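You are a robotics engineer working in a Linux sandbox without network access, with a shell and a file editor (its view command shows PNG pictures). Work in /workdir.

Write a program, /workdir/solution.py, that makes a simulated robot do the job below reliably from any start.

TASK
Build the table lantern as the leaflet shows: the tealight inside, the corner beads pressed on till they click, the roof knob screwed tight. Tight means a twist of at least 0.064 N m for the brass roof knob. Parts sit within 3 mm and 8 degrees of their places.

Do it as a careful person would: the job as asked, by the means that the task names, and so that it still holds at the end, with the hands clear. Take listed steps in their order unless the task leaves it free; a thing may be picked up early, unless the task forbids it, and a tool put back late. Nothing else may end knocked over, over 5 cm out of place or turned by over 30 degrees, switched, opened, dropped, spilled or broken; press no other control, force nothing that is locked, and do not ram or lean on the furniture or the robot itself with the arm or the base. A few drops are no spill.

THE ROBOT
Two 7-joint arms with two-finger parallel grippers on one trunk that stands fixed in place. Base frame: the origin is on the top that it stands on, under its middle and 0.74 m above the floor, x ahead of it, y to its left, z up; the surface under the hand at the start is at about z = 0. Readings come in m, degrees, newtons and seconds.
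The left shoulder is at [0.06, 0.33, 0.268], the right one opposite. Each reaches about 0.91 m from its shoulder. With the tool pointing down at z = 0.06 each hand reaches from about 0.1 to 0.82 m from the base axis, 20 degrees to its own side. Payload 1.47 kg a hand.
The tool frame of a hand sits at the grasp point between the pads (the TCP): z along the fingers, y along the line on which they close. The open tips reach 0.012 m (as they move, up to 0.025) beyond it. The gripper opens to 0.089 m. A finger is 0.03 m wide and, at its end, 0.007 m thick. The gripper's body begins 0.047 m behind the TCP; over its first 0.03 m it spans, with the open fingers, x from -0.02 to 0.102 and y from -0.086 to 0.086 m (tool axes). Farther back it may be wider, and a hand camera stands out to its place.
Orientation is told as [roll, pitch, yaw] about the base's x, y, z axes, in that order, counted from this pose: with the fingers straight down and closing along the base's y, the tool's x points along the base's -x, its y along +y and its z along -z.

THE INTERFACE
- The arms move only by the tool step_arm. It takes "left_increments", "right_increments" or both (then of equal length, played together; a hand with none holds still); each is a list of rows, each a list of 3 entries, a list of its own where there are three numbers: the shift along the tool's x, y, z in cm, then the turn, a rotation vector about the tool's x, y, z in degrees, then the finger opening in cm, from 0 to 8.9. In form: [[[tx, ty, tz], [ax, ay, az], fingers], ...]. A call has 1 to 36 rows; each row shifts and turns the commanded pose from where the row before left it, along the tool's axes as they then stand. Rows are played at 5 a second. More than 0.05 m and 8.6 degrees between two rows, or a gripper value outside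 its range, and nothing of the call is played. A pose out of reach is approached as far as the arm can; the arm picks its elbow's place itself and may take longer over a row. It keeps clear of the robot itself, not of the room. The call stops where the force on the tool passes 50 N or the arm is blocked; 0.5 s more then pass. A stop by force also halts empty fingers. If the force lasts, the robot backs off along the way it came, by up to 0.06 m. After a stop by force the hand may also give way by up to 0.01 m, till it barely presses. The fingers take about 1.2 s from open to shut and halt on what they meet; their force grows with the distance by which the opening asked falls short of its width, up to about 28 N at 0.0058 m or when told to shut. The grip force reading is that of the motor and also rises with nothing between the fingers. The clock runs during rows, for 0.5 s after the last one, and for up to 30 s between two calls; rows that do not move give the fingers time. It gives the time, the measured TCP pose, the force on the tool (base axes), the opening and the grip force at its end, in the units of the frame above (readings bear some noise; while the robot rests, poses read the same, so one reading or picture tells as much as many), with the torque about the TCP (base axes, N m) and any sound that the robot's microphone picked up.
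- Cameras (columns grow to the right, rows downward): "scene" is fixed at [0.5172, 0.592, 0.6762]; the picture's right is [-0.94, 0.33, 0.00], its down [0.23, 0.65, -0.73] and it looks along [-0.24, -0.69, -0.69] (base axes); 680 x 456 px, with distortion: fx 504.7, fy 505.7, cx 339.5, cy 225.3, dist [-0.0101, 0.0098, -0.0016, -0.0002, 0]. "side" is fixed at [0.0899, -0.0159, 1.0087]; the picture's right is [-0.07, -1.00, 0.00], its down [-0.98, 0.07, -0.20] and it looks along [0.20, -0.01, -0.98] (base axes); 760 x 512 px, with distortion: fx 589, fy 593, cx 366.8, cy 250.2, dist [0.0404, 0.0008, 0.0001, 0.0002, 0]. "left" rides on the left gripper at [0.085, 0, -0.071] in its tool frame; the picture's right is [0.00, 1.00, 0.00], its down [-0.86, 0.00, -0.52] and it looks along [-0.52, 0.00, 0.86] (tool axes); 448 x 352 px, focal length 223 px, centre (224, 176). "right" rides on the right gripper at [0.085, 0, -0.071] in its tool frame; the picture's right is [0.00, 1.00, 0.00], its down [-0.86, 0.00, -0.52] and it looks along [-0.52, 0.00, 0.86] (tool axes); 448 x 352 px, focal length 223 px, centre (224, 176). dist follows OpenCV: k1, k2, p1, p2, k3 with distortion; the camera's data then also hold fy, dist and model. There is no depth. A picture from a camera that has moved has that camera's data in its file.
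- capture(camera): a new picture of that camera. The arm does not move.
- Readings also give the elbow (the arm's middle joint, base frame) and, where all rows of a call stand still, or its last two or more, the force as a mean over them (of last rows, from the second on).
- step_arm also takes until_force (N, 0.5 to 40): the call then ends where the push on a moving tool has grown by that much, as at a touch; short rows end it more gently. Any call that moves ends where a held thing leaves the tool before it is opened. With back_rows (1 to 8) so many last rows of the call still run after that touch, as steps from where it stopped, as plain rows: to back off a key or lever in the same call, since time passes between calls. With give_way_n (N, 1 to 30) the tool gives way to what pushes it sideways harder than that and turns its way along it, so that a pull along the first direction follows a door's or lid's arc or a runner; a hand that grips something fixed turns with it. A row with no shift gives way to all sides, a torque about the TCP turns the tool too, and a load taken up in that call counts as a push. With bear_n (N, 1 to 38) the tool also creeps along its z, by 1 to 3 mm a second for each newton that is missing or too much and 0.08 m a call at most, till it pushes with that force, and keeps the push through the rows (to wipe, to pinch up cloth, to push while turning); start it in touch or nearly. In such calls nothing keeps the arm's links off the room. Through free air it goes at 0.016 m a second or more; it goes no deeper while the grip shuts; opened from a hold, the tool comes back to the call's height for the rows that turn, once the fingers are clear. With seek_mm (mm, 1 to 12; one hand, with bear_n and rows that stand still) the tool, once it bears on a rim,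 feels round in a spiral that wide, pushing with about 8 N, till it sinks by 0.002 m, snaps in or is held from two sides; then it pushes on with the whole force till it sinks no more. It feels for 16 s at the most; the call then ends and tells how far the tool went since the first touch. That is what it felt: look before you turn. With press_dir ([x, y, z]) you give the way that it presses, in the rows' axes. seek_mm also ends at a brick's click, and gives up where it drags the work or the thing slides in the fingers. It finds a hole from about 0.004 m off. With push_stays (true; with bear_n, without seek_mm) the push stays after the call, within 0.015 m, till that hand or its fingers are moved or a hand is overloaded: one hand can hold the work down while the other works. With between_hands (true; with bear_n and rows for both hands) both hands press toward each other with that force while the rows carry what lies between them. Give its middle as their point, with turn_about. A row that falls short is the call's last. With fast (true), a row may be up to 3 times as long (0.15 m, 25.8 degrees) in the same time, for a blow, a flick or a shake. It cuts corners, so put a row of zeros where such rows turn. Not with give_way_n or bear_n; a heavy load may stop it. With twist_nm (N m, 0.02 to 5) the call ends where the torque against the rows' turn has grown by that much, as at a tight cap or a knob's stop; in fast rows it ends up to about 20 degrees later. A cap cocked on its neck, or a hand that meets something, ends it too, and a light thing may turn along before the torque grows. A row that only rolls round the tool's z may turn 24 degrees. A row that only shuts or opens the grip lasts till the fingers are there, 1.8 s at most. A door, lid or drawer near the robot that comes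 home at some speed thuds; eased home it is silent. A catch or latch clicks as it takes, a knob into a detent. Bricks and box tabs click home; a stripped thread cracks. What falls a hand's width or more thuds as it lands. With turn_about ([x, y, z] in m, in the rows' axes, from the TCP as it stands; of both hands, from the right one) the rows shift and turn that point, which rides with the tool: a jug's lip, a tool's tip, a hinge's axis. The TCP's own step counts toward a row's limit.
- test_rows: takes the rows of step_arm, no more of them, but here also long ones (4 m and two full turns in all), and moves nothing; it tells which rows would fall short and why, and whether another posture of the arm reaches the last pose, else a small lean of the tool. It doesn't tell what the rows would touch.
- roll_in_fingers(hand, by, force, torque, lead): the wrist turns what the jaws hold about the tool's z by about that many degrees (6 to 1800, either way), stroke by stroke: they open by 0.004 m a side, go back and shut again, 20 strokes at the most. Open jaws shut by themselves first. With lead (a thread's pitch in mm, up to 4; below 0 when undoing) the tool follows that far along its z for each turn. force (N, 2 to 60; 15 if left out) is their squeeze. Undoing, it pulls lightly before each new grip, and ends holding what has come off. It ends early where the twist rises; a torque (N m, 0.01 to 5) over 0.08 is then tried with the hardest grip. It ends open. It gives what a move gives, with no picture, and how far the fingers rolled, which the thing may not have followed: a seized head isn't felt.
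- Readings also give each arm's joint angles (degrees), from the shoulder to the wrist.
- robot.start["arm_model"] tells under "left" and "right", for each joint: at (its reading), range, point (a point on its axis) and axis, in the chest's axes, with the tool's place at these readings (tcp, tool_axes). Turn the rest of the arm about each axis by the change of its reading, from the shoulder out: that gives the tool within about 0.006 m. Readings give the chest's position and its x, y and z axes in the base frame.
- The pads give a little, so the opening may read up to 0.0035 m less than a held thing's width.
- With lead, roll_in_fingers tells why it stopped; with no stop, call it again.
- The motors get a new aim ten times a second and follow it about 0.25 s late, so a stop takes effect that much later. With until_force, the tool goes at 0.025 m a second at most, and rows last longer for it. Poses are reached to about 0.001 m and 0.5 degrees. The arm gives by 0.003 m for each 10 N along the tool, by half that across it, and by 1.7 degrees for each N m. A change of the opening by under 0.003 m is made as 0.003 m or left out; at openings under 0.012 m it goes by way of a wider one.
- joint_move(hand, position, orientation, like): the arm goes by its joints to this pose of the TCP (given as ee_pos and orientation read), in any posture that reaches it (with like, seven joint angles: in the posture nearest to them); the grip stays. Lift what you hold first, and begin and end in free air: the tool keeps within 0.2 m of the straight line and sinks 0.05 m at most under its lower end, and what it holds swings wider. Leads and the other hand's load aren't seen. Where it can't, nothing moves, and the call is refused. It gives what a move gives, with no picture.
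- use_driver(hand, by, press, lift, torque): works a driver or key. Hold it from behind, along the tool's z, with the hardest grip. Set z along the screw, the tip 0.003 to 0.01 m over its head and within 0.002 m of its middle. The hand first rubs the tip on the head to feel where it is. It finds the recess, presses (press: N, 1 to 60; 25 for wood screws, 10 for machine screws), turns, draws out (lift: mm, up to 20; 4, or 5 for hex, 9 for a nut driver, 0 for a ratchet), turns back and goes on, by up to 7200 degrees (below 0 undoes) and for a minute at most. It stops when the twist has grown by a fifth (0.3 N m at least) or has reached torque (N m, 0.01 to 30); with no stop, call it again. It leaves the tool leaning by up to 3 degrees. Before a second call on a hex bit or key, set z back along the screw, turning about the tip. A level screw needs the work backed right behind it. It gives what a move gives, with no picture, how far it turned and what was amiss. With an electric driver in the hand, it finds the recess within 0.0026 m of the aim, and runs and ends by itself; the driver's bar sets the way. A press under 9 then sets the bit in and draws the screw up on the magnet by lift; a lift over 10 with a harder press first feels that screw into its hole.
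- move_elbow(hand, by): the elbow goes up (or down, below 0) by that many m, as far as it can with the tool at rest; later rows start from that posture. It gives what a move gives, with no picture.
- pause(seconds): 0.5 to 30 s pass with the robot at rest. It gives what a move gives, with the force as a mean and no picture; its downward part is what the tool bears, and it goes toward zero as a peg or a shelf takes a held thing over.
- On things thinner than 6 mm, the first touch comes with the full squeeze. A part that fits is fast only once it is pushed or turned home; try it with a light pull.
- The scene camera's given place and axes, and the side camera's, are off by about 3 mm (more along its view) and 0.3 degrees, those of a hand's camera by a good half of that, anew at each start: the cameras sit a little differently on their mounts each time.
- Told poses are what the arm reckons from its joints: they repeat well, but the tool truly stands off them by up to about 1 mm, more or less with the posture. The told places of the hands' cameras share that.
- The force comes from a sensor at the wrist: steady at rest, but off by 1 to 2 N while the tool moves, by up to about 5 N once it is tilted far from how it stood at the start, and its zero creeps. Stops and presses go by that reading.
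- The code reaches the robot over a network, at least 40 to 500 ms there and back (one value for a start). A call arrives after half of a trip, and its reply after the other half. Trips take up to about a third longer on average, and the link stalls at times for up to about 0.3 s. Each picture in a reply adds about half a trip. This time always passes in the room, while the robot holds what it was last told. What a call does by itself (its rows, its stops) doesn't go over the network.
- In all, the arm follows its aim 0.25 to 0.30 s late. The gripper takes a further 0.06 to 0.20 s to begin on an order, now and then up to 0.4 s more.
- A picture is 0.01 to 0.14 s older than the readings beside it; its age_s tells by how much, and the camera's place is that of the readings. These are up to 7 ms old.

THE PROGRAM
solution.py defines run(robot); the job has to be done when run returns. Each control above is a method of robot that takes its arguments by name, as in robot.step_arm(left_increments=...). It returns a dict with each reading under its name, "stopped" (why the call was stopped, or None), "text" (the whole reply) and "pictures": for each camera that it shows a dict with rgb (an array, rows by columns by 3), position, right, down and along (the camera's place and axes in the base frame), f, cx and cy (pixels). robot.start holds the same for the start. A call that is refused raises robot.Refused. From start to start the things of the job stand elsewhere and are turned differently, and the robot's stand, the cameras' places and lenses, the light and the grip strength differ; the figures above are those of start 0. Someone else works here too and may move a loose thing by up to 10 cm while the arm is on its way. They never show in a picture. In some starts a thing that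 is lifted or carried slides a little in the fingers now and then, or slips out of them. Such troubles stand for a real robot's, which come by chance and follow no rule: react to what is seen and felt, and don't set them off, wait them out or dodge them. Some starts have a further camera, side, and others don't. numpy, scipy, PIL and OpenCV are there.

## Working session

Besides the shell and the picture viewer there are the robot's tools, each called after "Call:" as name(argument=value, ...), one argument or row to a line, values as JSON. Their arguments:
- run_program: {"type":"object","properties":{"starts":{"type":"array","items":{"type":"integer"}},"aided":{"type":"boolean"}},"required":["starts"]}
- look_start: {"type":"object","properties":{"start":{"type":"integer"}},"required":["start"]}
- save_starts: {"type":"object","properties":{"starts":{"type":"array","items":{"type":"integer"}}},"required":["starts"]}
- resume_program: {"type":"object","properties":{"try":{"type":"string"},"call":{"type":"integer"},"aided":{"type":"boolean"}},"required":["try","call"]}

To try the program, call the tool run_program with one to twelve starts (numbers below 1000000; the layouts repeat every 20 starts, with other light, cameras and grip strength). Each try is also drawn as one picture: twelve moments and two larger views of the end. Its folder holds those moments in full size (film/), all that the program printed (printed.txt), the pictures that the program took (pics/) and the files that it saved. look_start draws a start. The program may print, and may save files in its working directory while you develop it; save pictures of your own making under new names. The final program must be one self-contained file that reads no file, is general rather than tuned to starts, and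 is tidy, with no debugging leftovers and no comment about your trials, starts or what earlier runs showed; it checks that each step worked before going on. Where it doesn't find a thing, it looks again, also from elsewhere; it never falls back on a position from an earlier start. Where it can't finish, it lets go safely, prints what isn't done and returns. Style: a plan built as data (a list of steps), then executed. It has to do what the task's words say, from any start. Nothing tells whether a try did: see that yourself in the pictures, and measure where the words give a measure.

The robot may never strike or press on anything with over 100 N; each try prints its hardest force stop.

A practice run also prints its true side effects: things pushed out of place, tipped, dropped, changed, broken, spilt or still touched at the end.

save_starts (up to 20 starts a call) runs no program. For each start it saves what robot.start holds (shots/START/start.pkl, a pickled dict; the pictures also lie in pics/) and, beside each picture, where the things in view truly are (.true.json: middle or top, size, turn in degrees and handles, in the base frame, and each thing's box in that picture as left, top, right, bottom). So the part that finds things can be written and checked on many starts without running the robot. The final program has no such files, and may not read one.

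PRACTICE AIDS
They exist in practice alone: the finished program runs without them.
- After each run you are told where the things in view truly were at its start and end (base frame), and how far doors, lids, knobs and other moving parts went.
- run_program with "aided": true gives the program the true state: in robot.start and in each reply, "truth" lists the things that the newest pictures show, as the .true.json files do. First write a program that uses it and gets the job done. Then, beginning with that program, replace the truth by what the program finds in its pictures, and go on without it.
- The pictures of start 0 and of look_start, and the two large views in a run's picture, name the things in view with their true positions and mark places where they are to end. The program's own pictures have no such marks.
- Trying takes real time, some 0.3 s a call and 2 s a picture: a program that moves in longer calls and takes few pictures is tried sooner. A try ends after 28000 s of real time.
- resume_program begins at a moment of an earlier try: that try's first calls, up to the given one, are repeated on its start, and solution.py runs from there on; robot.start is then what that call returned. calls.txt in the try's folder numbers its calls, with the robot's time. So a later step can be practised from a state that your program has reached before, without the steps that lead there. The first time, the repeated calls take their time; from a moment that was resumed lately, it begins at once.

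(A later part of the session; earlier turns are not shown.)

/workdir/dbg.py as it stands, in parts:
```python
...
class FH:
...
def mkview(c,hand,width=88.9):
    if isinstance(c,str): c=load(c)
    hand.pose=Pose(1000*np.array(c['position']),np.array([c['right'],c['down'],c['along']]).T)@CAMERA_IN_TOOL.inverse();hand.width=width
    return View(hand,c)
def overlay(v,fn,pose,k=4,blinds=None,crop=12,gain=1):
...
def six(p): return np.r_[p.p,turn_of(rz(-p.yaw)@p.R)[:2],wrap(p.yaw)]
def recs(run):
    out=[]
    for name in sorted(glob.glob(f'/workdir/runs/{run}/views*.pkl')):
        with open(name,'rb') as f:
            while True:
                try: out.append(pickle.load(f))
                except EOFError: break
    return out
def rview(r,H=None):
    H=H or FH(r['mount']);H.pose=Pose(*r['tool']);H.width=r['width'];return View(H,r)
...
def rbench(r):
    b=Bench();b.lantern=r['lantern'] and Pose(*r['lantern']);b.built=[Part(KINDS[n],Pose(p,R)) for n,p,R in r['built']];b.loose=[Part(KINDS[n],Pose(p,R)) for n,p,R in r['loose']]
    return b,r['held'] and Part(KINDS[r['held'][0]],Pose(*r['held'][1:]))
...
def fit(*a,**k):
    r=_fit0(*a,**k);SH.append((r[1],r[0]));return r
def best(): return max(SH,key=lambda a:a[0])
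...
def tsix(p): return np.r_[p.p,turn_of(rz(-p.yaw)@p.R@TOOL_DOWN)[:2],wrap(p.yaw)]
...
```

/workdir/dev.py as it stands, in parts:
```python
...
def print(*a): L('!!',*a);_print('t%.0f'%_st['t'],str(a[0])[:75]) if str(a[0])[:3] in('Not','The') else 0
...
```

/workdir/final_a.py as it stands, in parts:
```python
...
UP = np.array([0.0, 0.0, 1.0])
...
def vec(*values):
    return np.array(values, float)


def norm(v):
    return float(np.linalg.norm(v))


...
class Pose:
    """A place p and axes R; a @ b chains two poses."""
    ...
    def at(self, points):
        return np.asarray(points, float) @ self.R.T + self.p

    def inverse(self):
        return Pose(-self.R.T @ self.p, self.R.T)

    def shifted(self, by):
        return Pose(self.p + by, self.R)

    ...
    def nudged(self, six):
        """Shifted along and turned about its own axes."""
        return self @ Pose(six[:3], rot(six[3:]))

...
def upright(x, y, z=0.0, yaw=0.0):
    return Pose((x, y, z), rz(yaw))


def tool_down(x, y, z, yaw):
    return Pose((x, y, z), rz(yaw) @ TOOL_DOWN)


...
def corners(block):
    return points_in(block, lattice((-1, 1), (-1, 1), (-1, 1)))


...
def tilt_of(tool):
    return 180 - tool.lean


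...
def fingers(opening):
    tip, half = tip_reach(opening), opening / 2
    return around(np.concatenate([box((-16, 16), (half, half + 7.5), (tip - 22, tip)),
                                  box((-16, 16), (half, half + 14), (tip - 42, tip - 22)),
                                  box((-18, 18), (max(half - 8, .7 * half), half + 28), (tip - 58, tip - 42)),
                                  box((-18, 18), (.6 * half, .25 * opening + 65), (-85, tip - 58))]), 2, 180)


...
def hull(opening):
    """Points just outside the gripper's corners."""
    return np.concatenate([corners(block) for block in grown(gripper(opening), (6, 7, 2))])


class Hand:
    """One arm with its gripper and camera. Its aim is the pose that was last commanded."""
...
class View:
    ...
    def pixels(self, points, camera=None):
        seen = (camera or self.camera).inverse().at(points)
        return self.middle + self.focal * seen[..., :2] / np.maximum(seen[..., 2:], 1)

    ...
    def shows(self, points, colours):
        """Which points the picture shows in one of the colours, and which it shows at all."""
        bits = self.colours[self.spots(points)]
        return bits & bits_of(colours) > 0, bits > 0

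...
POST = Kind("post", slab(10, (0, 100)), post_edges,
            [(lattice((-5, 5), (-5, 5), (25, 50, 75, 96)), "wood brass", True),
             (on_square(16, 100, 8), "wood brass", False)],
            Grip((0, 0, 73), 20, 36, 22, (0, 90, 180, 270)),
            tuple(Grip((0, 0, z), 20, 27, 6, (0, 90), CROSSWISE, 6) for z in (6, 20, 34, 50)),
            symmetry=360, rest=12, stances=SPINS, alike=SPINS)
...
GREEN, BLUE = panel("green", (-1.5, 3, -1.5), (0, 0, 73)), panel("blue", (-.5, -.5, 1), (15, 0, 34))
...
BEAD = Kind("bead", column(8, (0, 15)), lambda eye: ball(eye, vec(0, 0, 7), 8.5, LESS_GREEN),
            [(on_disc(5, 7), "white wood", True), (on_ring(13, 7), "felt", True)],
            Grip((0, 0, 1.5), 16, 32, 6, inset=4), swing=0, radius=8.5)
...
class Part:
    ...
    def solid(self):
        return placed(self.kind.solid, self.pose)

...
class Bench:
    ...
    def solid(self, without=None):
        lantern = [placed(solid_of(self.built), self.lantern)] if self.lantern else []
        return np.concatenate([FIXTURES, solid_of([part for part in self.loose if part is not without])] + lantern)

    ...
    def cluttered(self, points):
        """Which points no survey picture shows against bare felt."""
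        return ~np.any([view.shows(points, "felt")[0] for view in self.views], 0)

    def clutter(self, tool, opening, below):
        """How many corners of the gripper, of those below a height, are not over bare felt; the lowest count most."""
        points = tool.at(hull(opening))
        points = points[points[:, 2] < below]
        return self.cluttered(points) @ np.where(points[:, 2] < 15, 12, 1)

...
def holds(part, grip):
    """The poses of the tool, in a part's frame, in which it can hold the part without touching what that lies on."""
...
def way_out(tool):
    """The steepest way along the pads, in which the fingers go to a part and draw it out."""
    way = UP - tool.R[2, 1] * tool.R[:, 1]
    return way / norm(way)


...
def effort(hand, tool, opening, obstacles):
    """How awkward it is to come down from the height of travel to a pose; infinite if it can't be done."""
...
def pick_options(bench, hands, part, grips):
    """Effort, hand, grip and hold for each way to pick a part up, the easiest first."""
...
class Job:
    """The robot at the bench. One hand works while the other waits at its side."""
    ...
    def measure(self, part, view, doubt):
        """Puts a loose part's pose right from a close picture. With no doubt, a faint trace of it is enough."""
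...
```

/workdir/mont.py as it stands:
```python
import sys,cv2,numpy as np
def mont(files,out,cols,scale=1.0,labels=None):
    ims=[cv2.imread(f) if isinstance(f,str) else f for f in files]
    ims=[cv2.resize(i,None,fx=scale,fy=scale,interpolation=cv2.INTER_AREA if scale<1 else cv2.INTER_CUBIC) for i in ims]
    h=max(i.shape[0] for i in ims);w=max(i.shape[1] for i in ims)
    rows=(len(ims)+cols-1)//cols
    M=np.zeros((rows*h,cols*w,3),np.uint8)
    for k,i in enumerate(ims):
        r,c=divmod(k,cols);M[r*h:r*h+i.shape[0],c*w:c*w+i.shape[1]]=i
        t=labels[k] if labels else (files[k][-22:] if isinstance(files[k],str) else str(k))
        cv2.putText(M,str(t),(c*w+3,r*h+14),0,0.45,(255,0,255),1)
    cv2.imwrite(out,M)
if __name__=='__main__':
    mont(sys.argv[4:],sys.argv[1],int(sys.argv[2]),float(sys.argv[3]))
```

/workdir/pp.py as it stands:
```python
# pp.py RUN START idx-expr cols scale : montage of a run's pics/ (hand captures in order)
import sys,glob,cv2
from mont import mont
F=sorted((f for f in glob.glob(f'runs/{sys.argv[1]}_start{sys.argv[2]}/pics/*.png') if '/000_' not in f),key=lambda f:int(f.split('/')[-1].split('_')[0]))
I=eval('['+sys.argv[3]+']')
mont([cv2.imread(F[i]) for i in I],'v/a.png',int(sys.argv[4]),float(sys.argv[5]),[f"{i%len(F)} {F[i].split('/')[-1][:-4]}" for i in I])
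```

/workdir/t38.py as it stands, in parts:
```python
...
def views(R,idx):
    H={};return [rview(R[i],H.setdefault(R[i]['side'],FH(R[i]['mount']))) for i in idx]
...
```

View /workdir/v/a.png

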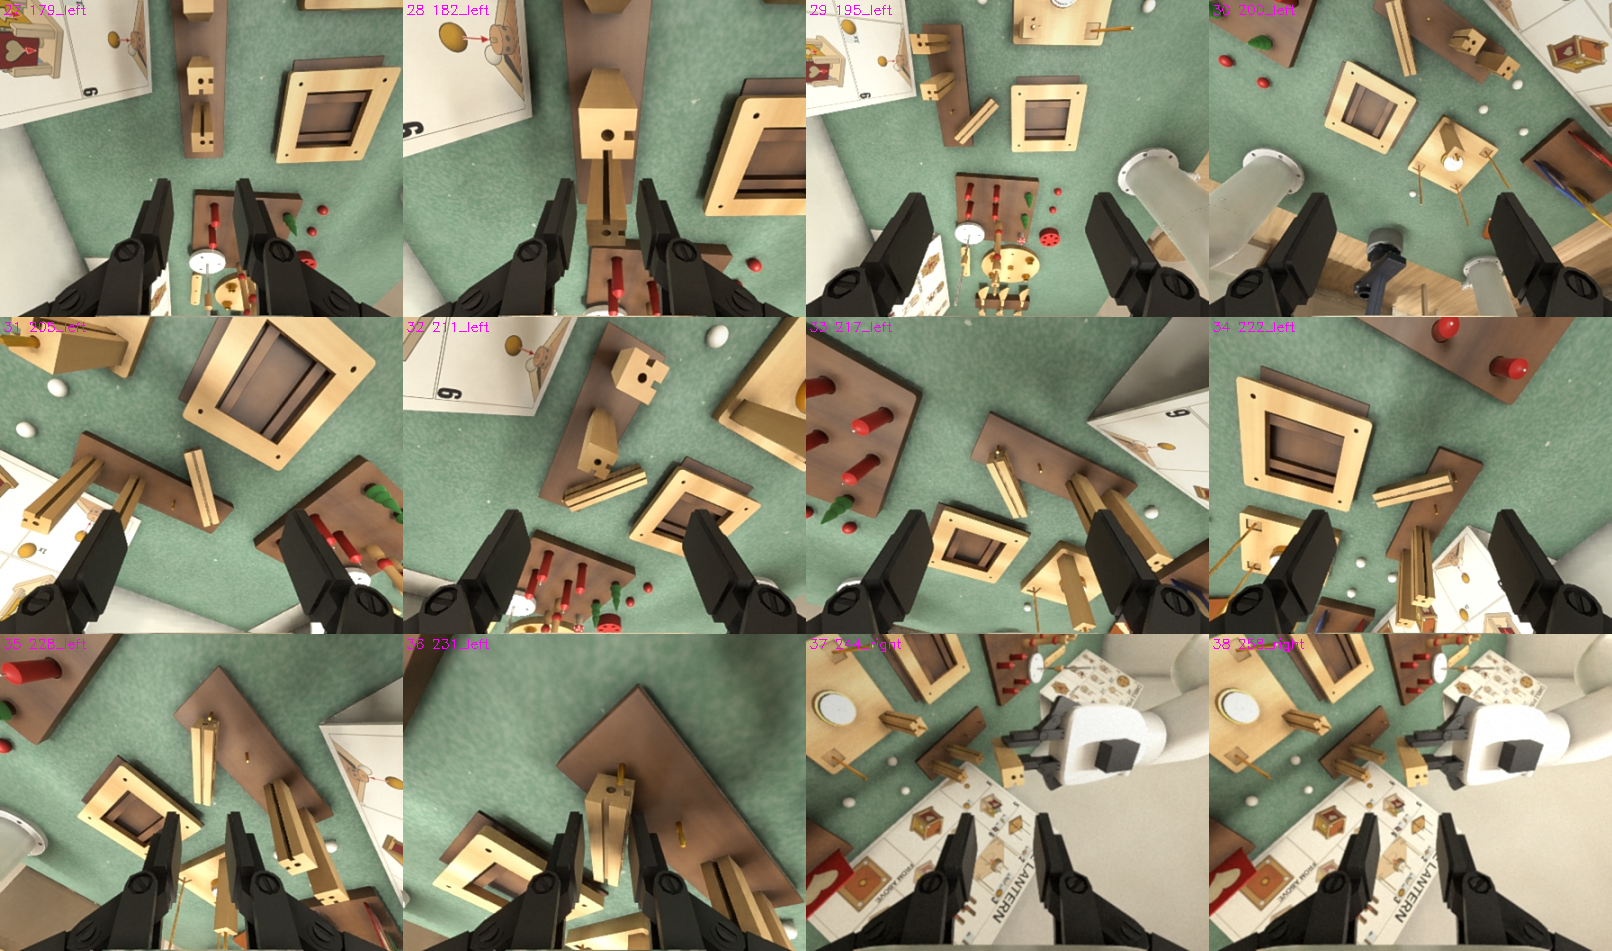

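```bash
cd /workdir && cat geo.py | head -20; cat > t65.py <<'E'
from dbg import *
import sys
F=sorted((f for f in glob.glob('runs/047_start140/pics/*.png') if '/000_' not in f),key=lambda f:int(f.split('/')[-1].split('_')[0]))
H=FH();ims=[]
for i in (37,38):
    v=mkview(F[i],H,36)
    take=v.tool.shifted(-100*way_out(v.tool))
    hold=list(holds(Part(POST,Pose()),replace(POST.grip,tilts=(0,))))[0]
    pose=take@hold.inverse()
    print(six(pose),pose.lean,tilt_of(take))
    p,s=fit(POST.edges_anywhere,pose,[v],(1,1,1,.5,.5,.5),(5,3,2,1.5));print(s,six(pose.inverse()@p))
    ims.append(overlay(v,POST.edges_anywhere,pose,6,crop=25))
    ims.append(overlay(v,POST.edges_anywhere,p,6,crop=25))
    r=max((fit(POST.edges_anywhere,pose.nudged((x,y,0,0,0,0)),[v],(3,3,3,4,4,4),(5,3,2,1.5)) for x in range(-8,9,4) for y in range(-8,9,4)),key=lambda r:r[1]);print(r[1],six(pose.inverse()@r[0]),pose.inverse().at(r[0].at((0,0,100))))
    ims.append(overlay(v,POST.edges_anywhere,r[0],6,crop=25))
mont(ims,'v/a.png',3,1,None)
E
python t65.py
```

```text
import json,numpy as np,cv2,pickle
def load(f):
    c=json.load(open(f.replace('.png','.json')))
    for k in ('position','right','down','along'): c[k]=np.array(c[k])
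    c['rgb']=cv2.imread(f)[:,:,::-1].copy()
    return c
def ray(c,uv):
    uv=np.array(uv,float).reshape(-1,1,2)
    K=np.array([[c['f'],0,c['cx']],[0,c.get('fy',c['f']),c['cy']],[0,0,1]])
    n=cv2.undistortPoints(uv,K,np.array(c.get('dist',[0,0,0,0,0]),float)).reshape(-1,2)
    d=n[:,:1]*c['right']+n[:,1:]*c['down']+c['along']
    return d[0] if len(d)==1 else d
def onz(c,uv,z):
    d=ray(c,uv); return c['position']+d*((z-c['position'][2])/d[...,2:3])
def proj(c,P):
    P=np.array(P,float); q=P-c['position']
    x=q@c['right']/(q@c['along']); y=q@c['down']/(q@c['along'])
    k=c.get('dist',[0]*5); r=x*x+y*y; s=1+k[0]*r+k[1]*r*r
    x,y=x*s+2*k[2]*x*y+k[3]*(r+2*x*x),y*s+k[2]*(r+2*y*y)+2*k[3]*x*y
    return np.stack([c['cx']+c['f']*x,c['cy']+c.get('fy',c['f'])*y],-1)
[400.93 131.18 231.18  52.42   0.48 -20.66] 52.42096917316814 52.42096917316813
0.2087912087912088 [ 0.06  0.45  0.11 -0.25  0.03  0.02]
0.6923076923076923 [-1.87  2.83 -1.57 -1.43  1.65  6.29] [ 0.72  5.62 98.37]
[399.99 130.45 230.81  52.36  -0.07 -19.96] 52.36473608083077 52.36473608083077
0.2087912087912088 [ 0.11 -0.11 -0.03 -0.23  0.04  0.03]
0.7252747252747253 [-1.41  3.65 -1.64 -1.39  1.71  5.32] [ 1.33  6.34 98.29]
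```

View /workdir/v/a.png

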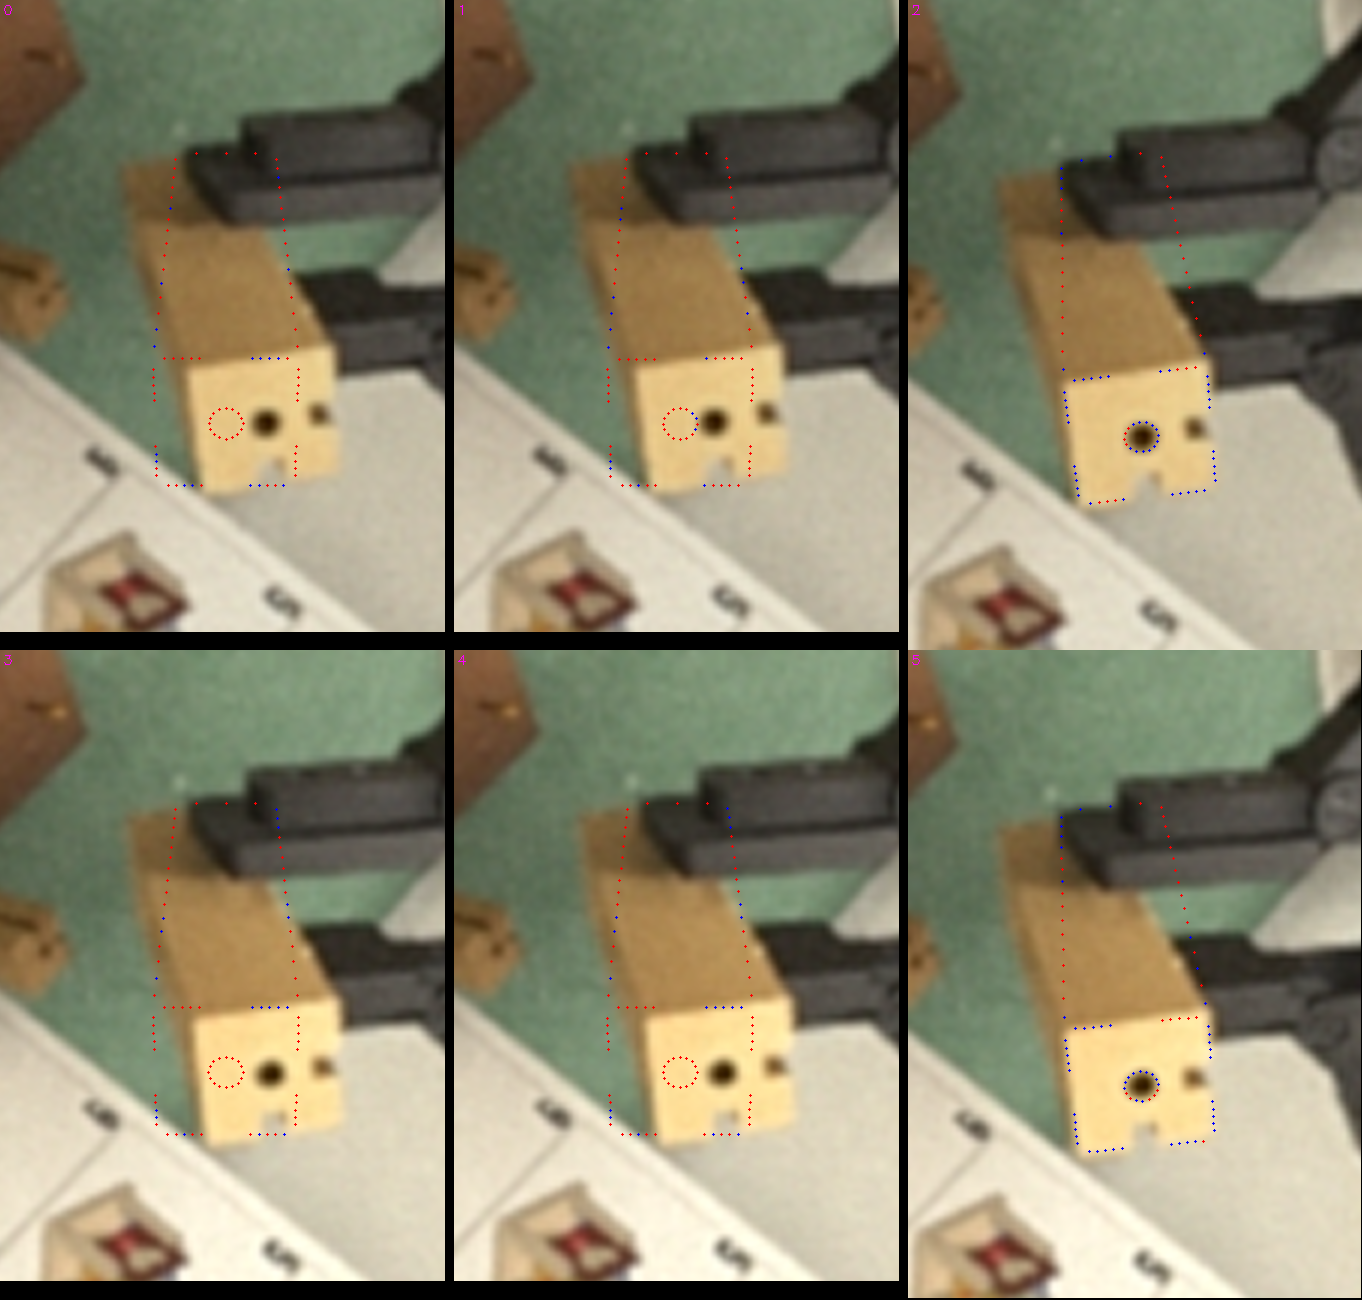

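```bash
cd /workdir; grep capture runs/047_start145/calls.txt | awk '{printf "%d:%s ", NR-1, $2}'; python pp.py 047 145 "range(-20,0)" 5 0.72
```

```text
0:13.0 1:18.2 2:32.9 3:37.3 4:40.9 5:53.5 6:61.4 7:66.9 8:74.7 9:93.0 10:100.7 11:105.6 12:113.3 13:124.2 14:129.9 15:142.7 16:149.5 17:159.7 18:165.4 19:176.8 20:183.9 21:191.1 22:201.5 23:208.6 24:218.7 25:230.5 26:237.6 27:245.9 28:252.8 29:263.1 30:275.2 31:282.4 32:292.7 33:299.7 34:312.2 35:324.3 36:333.4 37:341.6 38:348.7 39:358.3 40:370.3 41:377.9 42:384.1 43:396.1 44:407.2 45:422.5 46:428.7 47:438.5 48:439.8 49:447.4 50:455.1 51:463.1 52:470.6 53:478.1 54:485.5 55:487.0 56:494.0 57:501.0 58:508.0 59:509.4 60:510.7 61:518.4 62:525.4 63:532.5 64:533.8 65:541.0 66:548.2 67:555.5 68:568.9 Traceback (most recent call last):
  File "/workdir/pp.py", line 6, in <module>
    mont([cv2.imread(F[i]) for i in I],'v/a.png',int(sys.argv[4]),float(sys.argv[5]),[f"{i%len(F)} {F[i].split('/')[-1][:-4]}" for i in I])
                     ~^^^
TypeError: list indices must be integers or slices, not range
```

View /workdir/v/a.png

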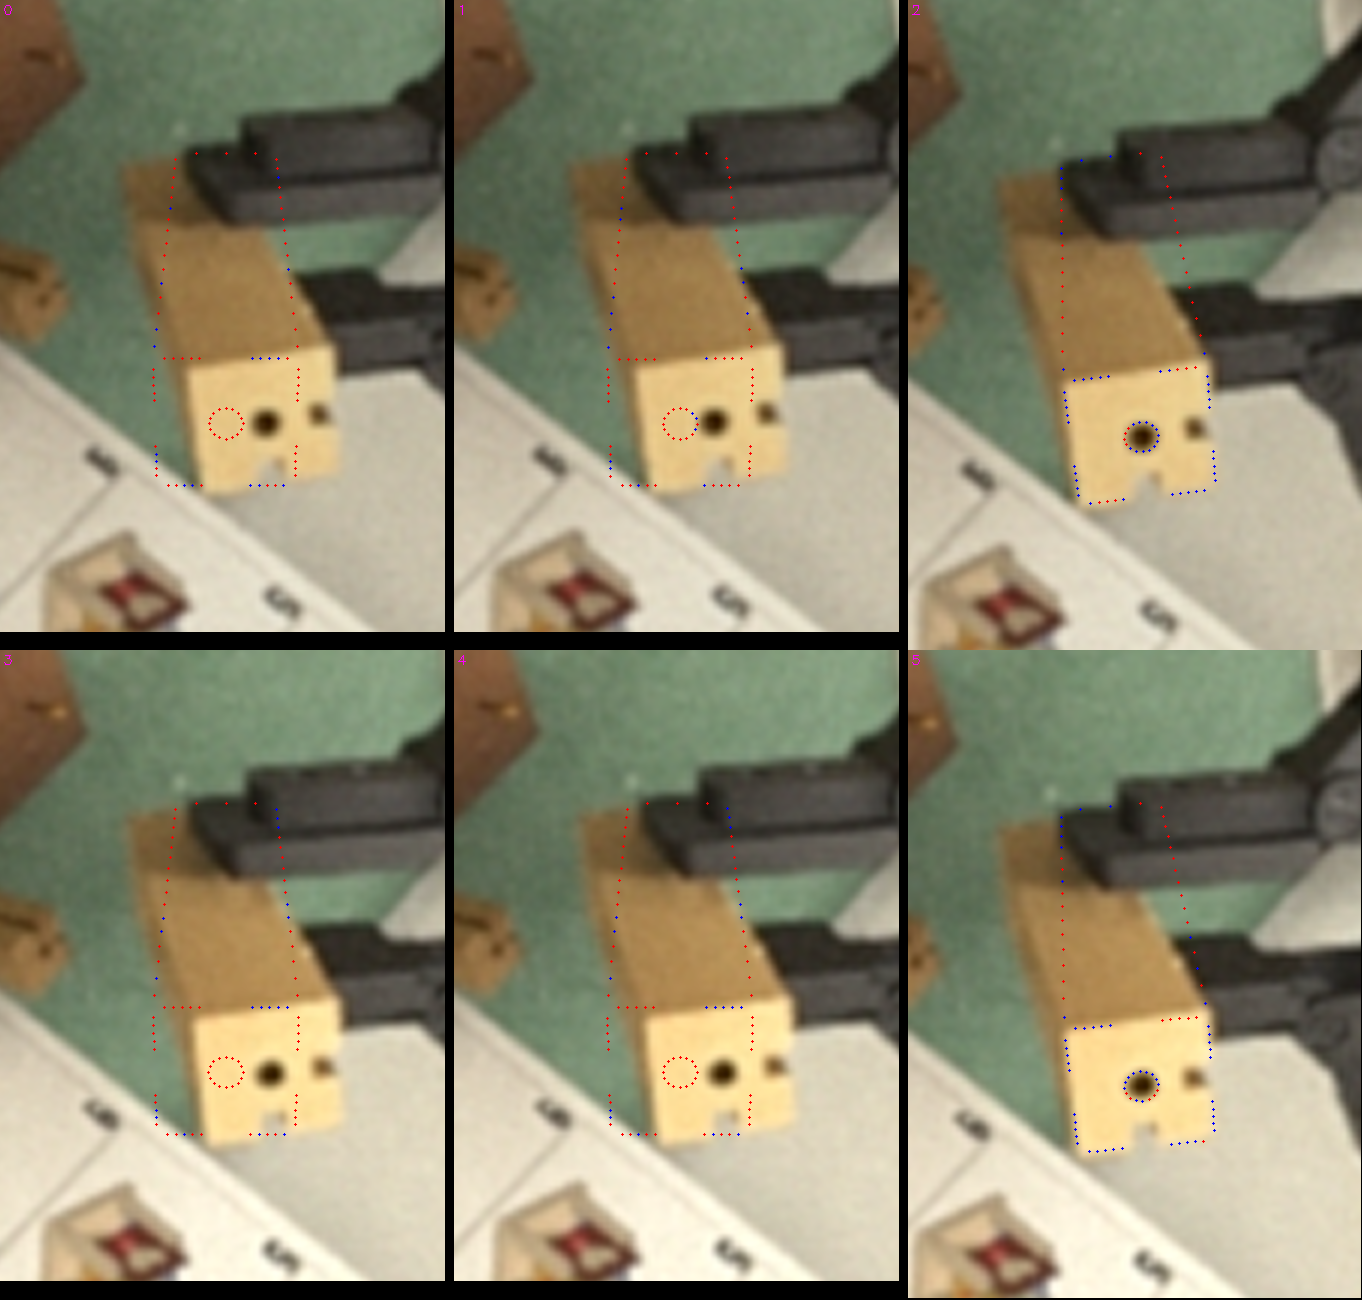

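```bash
cd /workdir && python pp.py 047 145 "43,44,45,46,47,48,49,50,51,52,53,68" 4 0.9; python - <<'E'
import glob,json,numpy as np
from dbg import *
F=sorted((f for f in glob.glob('runs/047_start145/pics/*.png') if '/000_' not in f),key=lambda f:int(f.split('/')[-1].split('_')[0]))
for i in range(41,69):
    v=mkview(F[i],FH(),3);print(i,F[i][-14:],tsix(v.tool).round(1))
E
```

```text
41 s/264_left.png [ 397.2 -187.8  197.4   -0.    -0.1   93.9]
42 s/267_left.png [ 397.5 -188.    98.6   -0.    -0.1   94.3]
43 s/275_left.png [ 354.6   52.2  230.5   -0.1   -0.2 -167.2]
44 s/281_left.png [ 351.9   52.5  157.2   -0.1   -0.2 -166.7]
45 /291_right.png [ 481.3 -293.8  200.3    0.4    0.1  -84.1]
46 /294_right.png [ 484.  -303.4   99.5    0.4    0.1  -88.9]
47 /302_right.png [413.   15.8 231.8   0.3   0.1 -76.6]
48 /304_right.png [413.2  16.7 247.5   0.   -2.  -76.6]
49 /311_right.png [412.5  16.6 246.7   0.1  -2.  -76.6]
50 /317_right.png [413.   17.  246.3   0.   -2.6 -76.6]
51 /323_right.png [413.2  18.  245.3   0.   -4.3 -76. ]
52 /330_right.png [412.9  20.4 243.2  -0.   -4.9 -75.4]
53 /336_right.png [415.   22.7 243.    0.1  -5.8 -74.9]
54 /342_right.png [414.2  24.7 241.4  -0.4  -7.5 -74.5]
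55 /344_right.png [416.   25.2 231.2  -0.2  -0.5 -73.8]
56 /351_right.png [415.6  25.7 232.1   0.1  -0.8 -73.7]
57 /357_right.png [415.4  26.7 232.3   0.1  -2.1 -73.6]
58 /363_right.png [416.3  27.2 231.2   0.3  -3.1 -73.1]
59 /365_right.png [417.1  28.6 234.4  -0.   -5.1 -73.1]
60 /367_right.png [416.   29.9 250.9   0.1  -7.6 -73.2]
61 /374_right.png [416.   28.5 233.5   0.4  -5.7 -73.2]
62 /380_right.png [417.5  30.4 231.3   0.2  -5.3 -72.7]
63 /386_right.png [418.4  32.4 230.8   0.   -6.2 -72.6]
64 /388_right.png [420.6  37.4 228.4   0.1  -7.1 -71.5]
65 /394_right.png [419.8  37.3 229.4   0.5  -7.2 -71.6]
66 /401_right.png [421.2  39.8 229.4   0.4  -7.1 -70.8]
67 /407_right.png [421.3  40.7 228.4   0.4  -7.  -70.7]
68 /413_right.png [ 483.8 -302.1  127.4    0.1   -7.1  -88.7]
```

View /workdir/v/a.png

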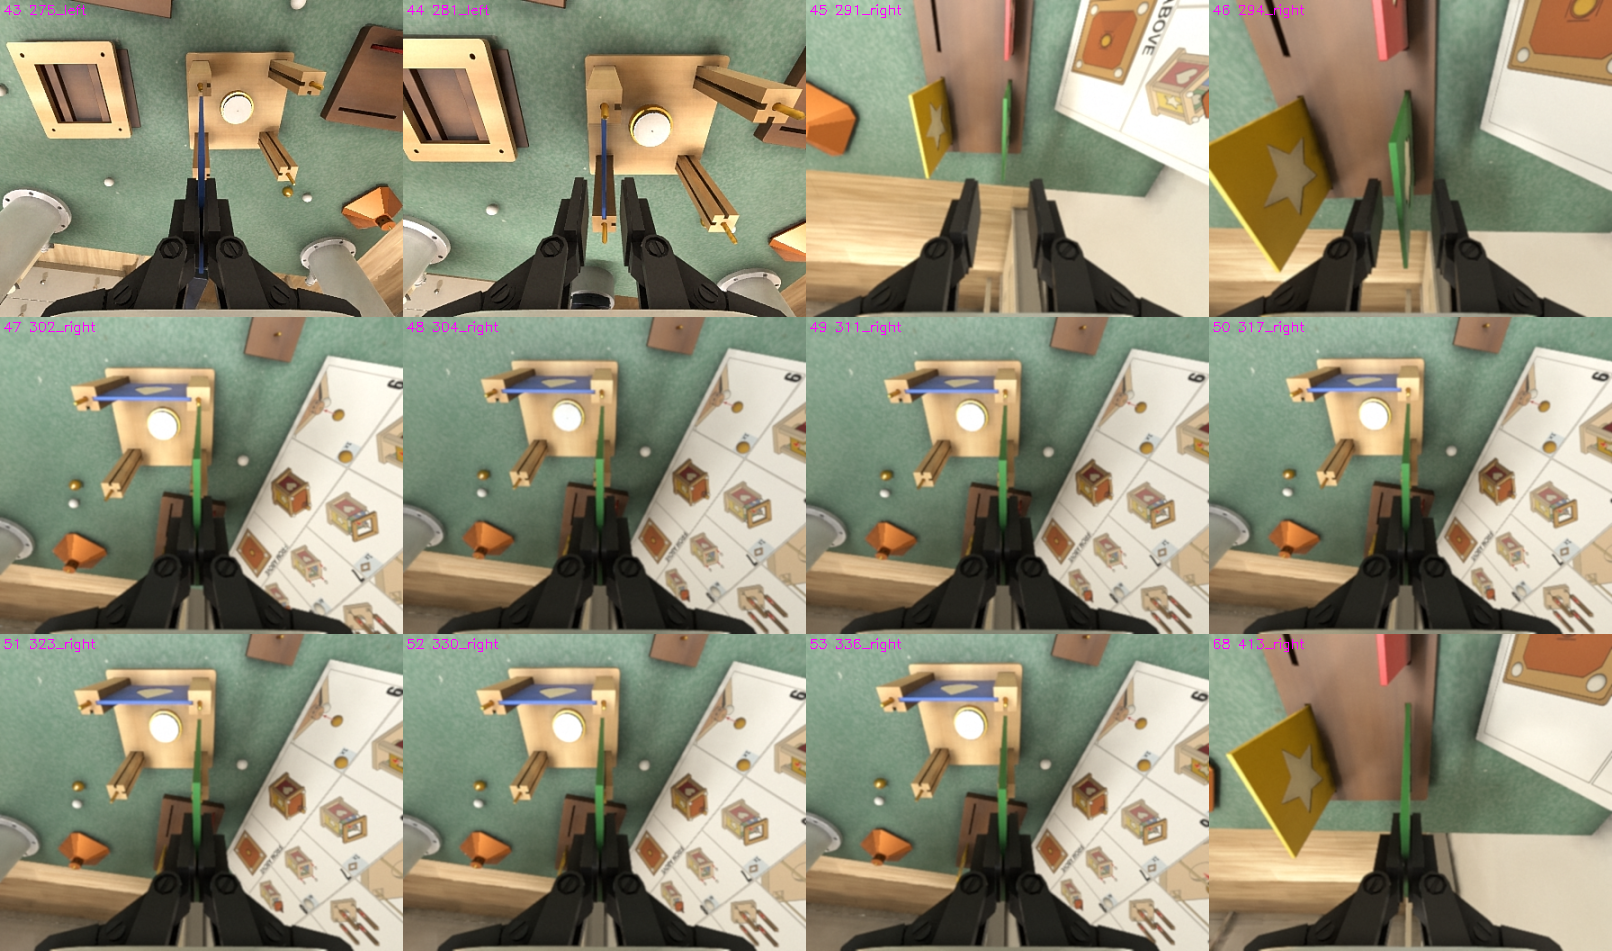

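```bash
cd /workdir; cat t59.py; cat > t66.py <<'E'
from dbg import *
R=recs('048_start145');m=[r['mount'] for r in R if r['side']=='right'][-1];print(m)
r=[r for r in R if r['tag'].startswith('green')][0];b,_=rbench(r)
F=sorted((f for f in glob.glob('runs/047_start145/pics/*.png') if '/000_' not in f),key=lambda f:int(f.split('/')[-1].split('_')[0]))
part=[p for p in b.loose if p.kind is GREEN][0];print(six(part.pose))
j=Job.__new__(Job);j.bench=b;ims=[]
part.pose=upright(481.3,-293.8,4,-84.1)
for i,d in ((45,8),(46,0),(46,8)):
    v=mkview(F[i],FH(m),30);SH.clear();p0=part.pose
    try: j.measure(part,v,d)
    except Missing: print('missing')
    print(i,d,six(part.pose));
    for s,p in sorted(SH,key=lambda a:-a[0])[:40:3]: print('   %.2f'%s,six(p))
    ims.append(overlay(v,GREEN.edges_in_rack,best()[1],6 if i==45 else 4,crop=15))
mont(ims,'v/a.png',3,1,None)
E
python t66.py
```

```text
from dbg import *
import sys,re
for d in sorted(sum((glob.glob(f'runs/{r}_*') for r in sys.argv[1].split(',')),[])):
    R=recs(d[5:]);Ls=open(d+'/log.txt').read().split('\n');prev='';n=0;T=0
    for l in Ls:
        if ' choose' in l: prev='c';cc=re.search(r' c\[(.*?)\]',l);cc=cc and np.array(cc[1].split(),float)
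        if m:=re.search(r' look (\d+)',l): i=int(m[1])
        if (m:=re.search(r"part (.*) \[(.*)\] share (\S+)",l)) and prev=='c':
            prev='';r=R[i];j=Job.__new__(Job);v=rview(r);v.hand.held=None;j.hands=[v.hand];j.bench,_=rbench(r)
            tip=cc;c=[k for k,p in enumerate(j.bench.loose) if p.kind.name==m[1]]
            if not c: continue
            k=min(c,key=lambda k:norm((j.bench.loose[k].pose.p-tip)[:2]));p=j.bench.loose[k];p0=p.pose
            SH.clear();t=time.process_time()
            try: j.measure(p,v,8);ok=True
            except Missing: ok=False
            T=max(T,time.process_time()-t);n+=1
            o=np.array(m[2].split(),float);new=six(p0.inverse()@p.pose)[[0,1,5]]
            if ok==('FAIL' in l) or norm((o-new)[:2])>1.2 or (p.kind.symmetry and abs(wrap(o[2]-new[2]))>3):
                fin=None
                if i+2<len(R) and R[i+2]['held']:
                    l2=[x for x in Ls[Ls.index(l)+1:] if ' part ' in x][0];fin=l2.split('[')[1][:34]
                print(d[5:],i,m[1],'old',o,m[3],'FAIL' in l,'new',new,'%.2f'%best()[0],not ok,'then',fin,flush=True)
print('cpu',T)
[ 1.58 -0.83  1.29 -0.21 -0.16 -0.14]
[ 481.81 -293.69    4.      0.      0.     95.11]
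45 8 [ 483.06 -303.81    4.      0.      0.    -88.84]
   0.91 [ 483.06 -303.81    3.93    0.64    0.35  -88.84]
   0.68 [ 486.03 -296.44    4.03    3.87    0.21  -86.31]
   0.64 [ 484.67 -296.86    4.      3.06    0.11  -86.79]
   0.64 [ 486.36 -296.6     3.77    4.09    0.15  -86.26]
   0.61 [ 485.14 -303.79    3.65    2.96    0.1   -85.27]
   0.57 [ 487.38 -289.64    3.89    4.94    0.22  -86.96]
   0.52 [ 483.43 -303.62    4.01    1.91    0.04  -85.66]
   0.50 [ 477.4  -304.1     4.02   -1.71    0.03  -85.9 ]
   0.48 [ 476.14 -297.94    3.83   -2.72   -0.04  -84.69]
   0.43 [ 481.7  -290.07    4.05    1.56    0.11  -86.09]
   0.41 [ 479.66 -290.32    4.      0.19    0.01  -85.74]
   0.32 [ 486.69 -283.36    4.      1.24   -0.04  -83.19]
   0.32 [ 486.58 -304.74    4.     -3.68    0.01  -84.56]
   0.29 [ 478.95 -286.02    4.11   -1.7    -0.2   -88.2 ]
46 0 [ 483.06 -303.81    4.      0.      0.    -88.84]
   0.28 [ 484.9  -303.73    3.87   -0.8     0.06  -87.55]
46 8 [ 486.11 -296.98    4.      0.      0.    -86.09]
   0.95 [ 486.11 -296.98    3.83    3.58    0.1   -86.09]
   0.91 [ 485.85 -296.84    3.88    3.38    0.17  -86.18]
   0.39 [ 490.8  -297.08    3.97    4.02    0.2   -91.91]
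   0.34 [ 483.16 -297.64    4.01    3.39    0.02  -89.84]
   0.28 [ 484.9  -303.73    3.87   -0.8     0.06  -87.55]
   0.25 [ 489.89 -307.09    3.91    3.94    0.15  -91.13]
   0.21 [ 479.71 -296.57    3.95   -2.94   -0.09  -90.41]
   0.18 [ 481.92 -307.64    4.      0.55   -0.01  -85.93]
   0.14 [ 484.04 -295.72    3.92   -1.84    0.05  -88.08]
   0.14 [ 480.21 -308.15    4.07    3.41    0.04  -89.31]
   0.14 [ 483.77 -299.78    3.94   -0.99    0.03  -88.33]
   0.12 [ 477.68 -311.52    4.     -1.8     0.01  -87.85]
   0.11 [ 476.41 -311.92    3.92   -3.47    0.04  -88.26]
   0.09 [ 477.21 -312.46    4.      2.17    0.01  -90.24]
```

View /workdir/v/a.png

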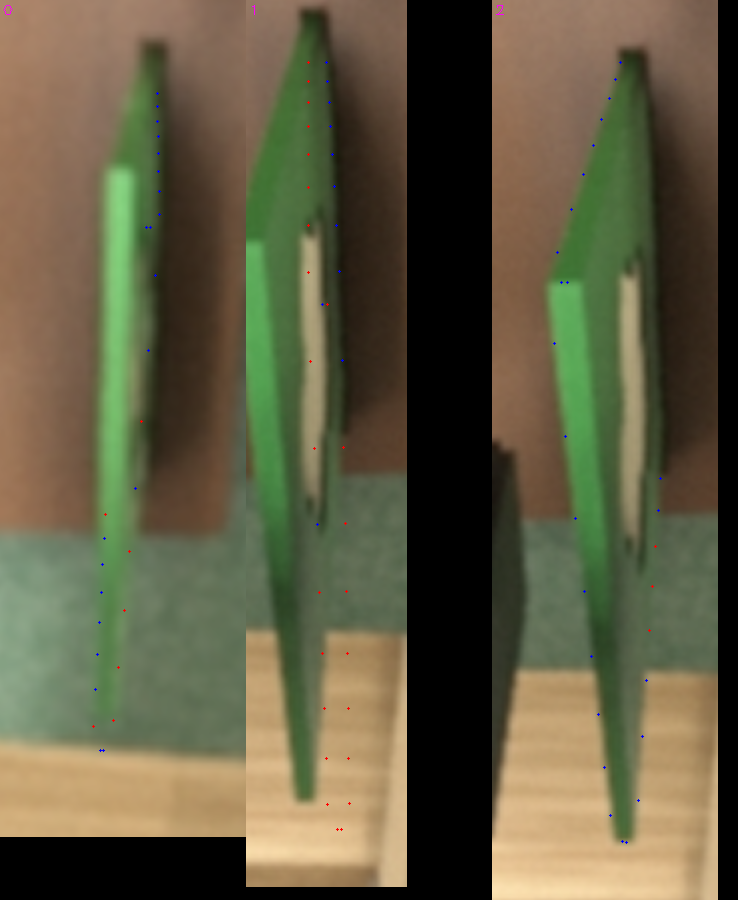

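```bash
cd /workdir && cat ed.py; cat > t67.py <<'E'
from dbg import *
R=recs('048_start145');r=R[68];b,_=rbench(r)
M={s:[x['mount'] for x in R if x['side']==s][-1] for s in('left','right')}
b.views=[rview(x,FH(M[x['side']])) for x in R[:5]]
part=min((p for p in b.loose if p.kind is BEAD),key=lambda p:norm(p.pose.p-(308,340,0)))
h=Hand.__new__(Hand);h.side='left';h.sign=1;h.shoulder=vec(60,330,268);h.barred=[];h.joints=[0]*6+[-67]
for c,_,g,hold in pick_options(b,[h],part,[BEAD.grip])[:12]:
    t=part.pose@hold;P=t.at(hull(32));P=P[P[:,2]<15]
    print('%.1f'%c,tsix(t).round(),'effort %.1f'%effort(h,t,32,b.solid(without=part)),'clutter',b.clutter(t,32,200),b.cluttered(P)*1)
E
python t67.py
```

```text
A,B,C,D,E_,F,G=['/workdir/src/%s.py'%n for n in 'a_base b_hand c_view d_parts e_find f_bench g_job'.split()]
def sub(f,a,b,n=1):
    s=open(f).read(); assert s.count(a)>=1,(f,a); open(f,'w').write(s.replace(a,b,n))
def between(f,a,b,new):
    s=open(f).read(); i=s.index(a); j=s.index(b,i); open(f,'w').write(s[:i]+new+s[j:])
16.8 [ 308.  341.   26.    0.    0. -180.] effort 1.3 clutter 31 [0 0 0 0 0 0 0 0]
17.6 [308. 341.  26.   0.   0.  60.] effort 1.6 clutter 32 [0 0 0 0 0 0 0 0]
20.5 [ 308.  341.   26.    0.    0. -120.] effort 2.5 clutter 36 [0 0 0 0 0 0 0 0]
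20.5 [308. 341.  26.   0.   0.  90.] effort 0.5 clutter 40 [0 0 0 0 0 0 0 0]
23.6 [308. 341.  26.   0.   0. 120.] effort 0.1 clutter 47 [0 0 0 0 0 0 0 1]
24.1 [308. 341.  26.   0.   0. -90.] effort 3.1 clutter 42 [0 0 0 0 0 0 0 0]
24.7 [308. 341.  26.   0.   0. 150.] effort 0.7 clutter 48 [0 0 0 0 0 0 0 1]
25.4 [ 308.  341.   26.    0.    0. -150.] effort 1.9 clutter 47 [0 0 0 0 0 0 1 0]
28.2 [308. 341.  26.   0.   0. -60.] effort 3.7 clutter 49 [0 0 0 1 0 0 0 0]
31.3 [ 301.  341.   29.   -0.  -10. -180.] effort 1.3 clutter 30 [0 0 0 0 0 0 0 0]
33.7 [302. 345.  29.   0. -10. 150.] effort 0.7 clutter 36 [0 0 0 0 0 0 0 0]
34.3 [308. 341.  26.   0.   0. -30.] effort 9.8 clutter 49 [0 0 0 1 0 0 0 0]
```

```bash
cd /workdir && cat >> t67.py <<'E'
t=tool_down(307.5,340,35,-180);ims=[]
for v in [rview(R[68]),rview(R[69])]+b.views[:3]:
    k=4 if len(ims)<2 else 8
    im=cv2.resize(v.image[:,:,::-1].astype(np.uint8),None,fx=k,fy=k,interpolation=cv2.INTER_CUBIC)
    for P,col in ((t.at(np.concatenate([corners(x) for x in fingers(32)])),(0,0,255)),(t.shifted(-9*UP).at(hull(32)),(255,0,0))):
        for q in v.pixels(P[P[:,2]<15]): cv2.circle(im,tuple(np.round((q+.5)*k).astype(int).tolist()),2,col,-1)
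    c=(v.pixels(part.pose.p)*k).astype(int);ims.append(im[max(0,c[1]-200):c[1]+200,max(0,c[0]-200):c[0]+200]) if 0<c[1]<352*k else 0
    P=t.shifted(-9*UP).at(hull(32));print(v.shows(P[P[:,2]<15],'felt')[0]*1)
mont(ims,'v/a.png',4,1,None)
E
python t67.py | tail -5
```

```text
[1 1 1 1 1 1 0 1]
[1 1 1 1 1 1 1 1]
[1 1 1 1 1 1 0 1]
[1 1 1 0 1 1 1 1]
[0 0 0 0 0 0 0 0]
```

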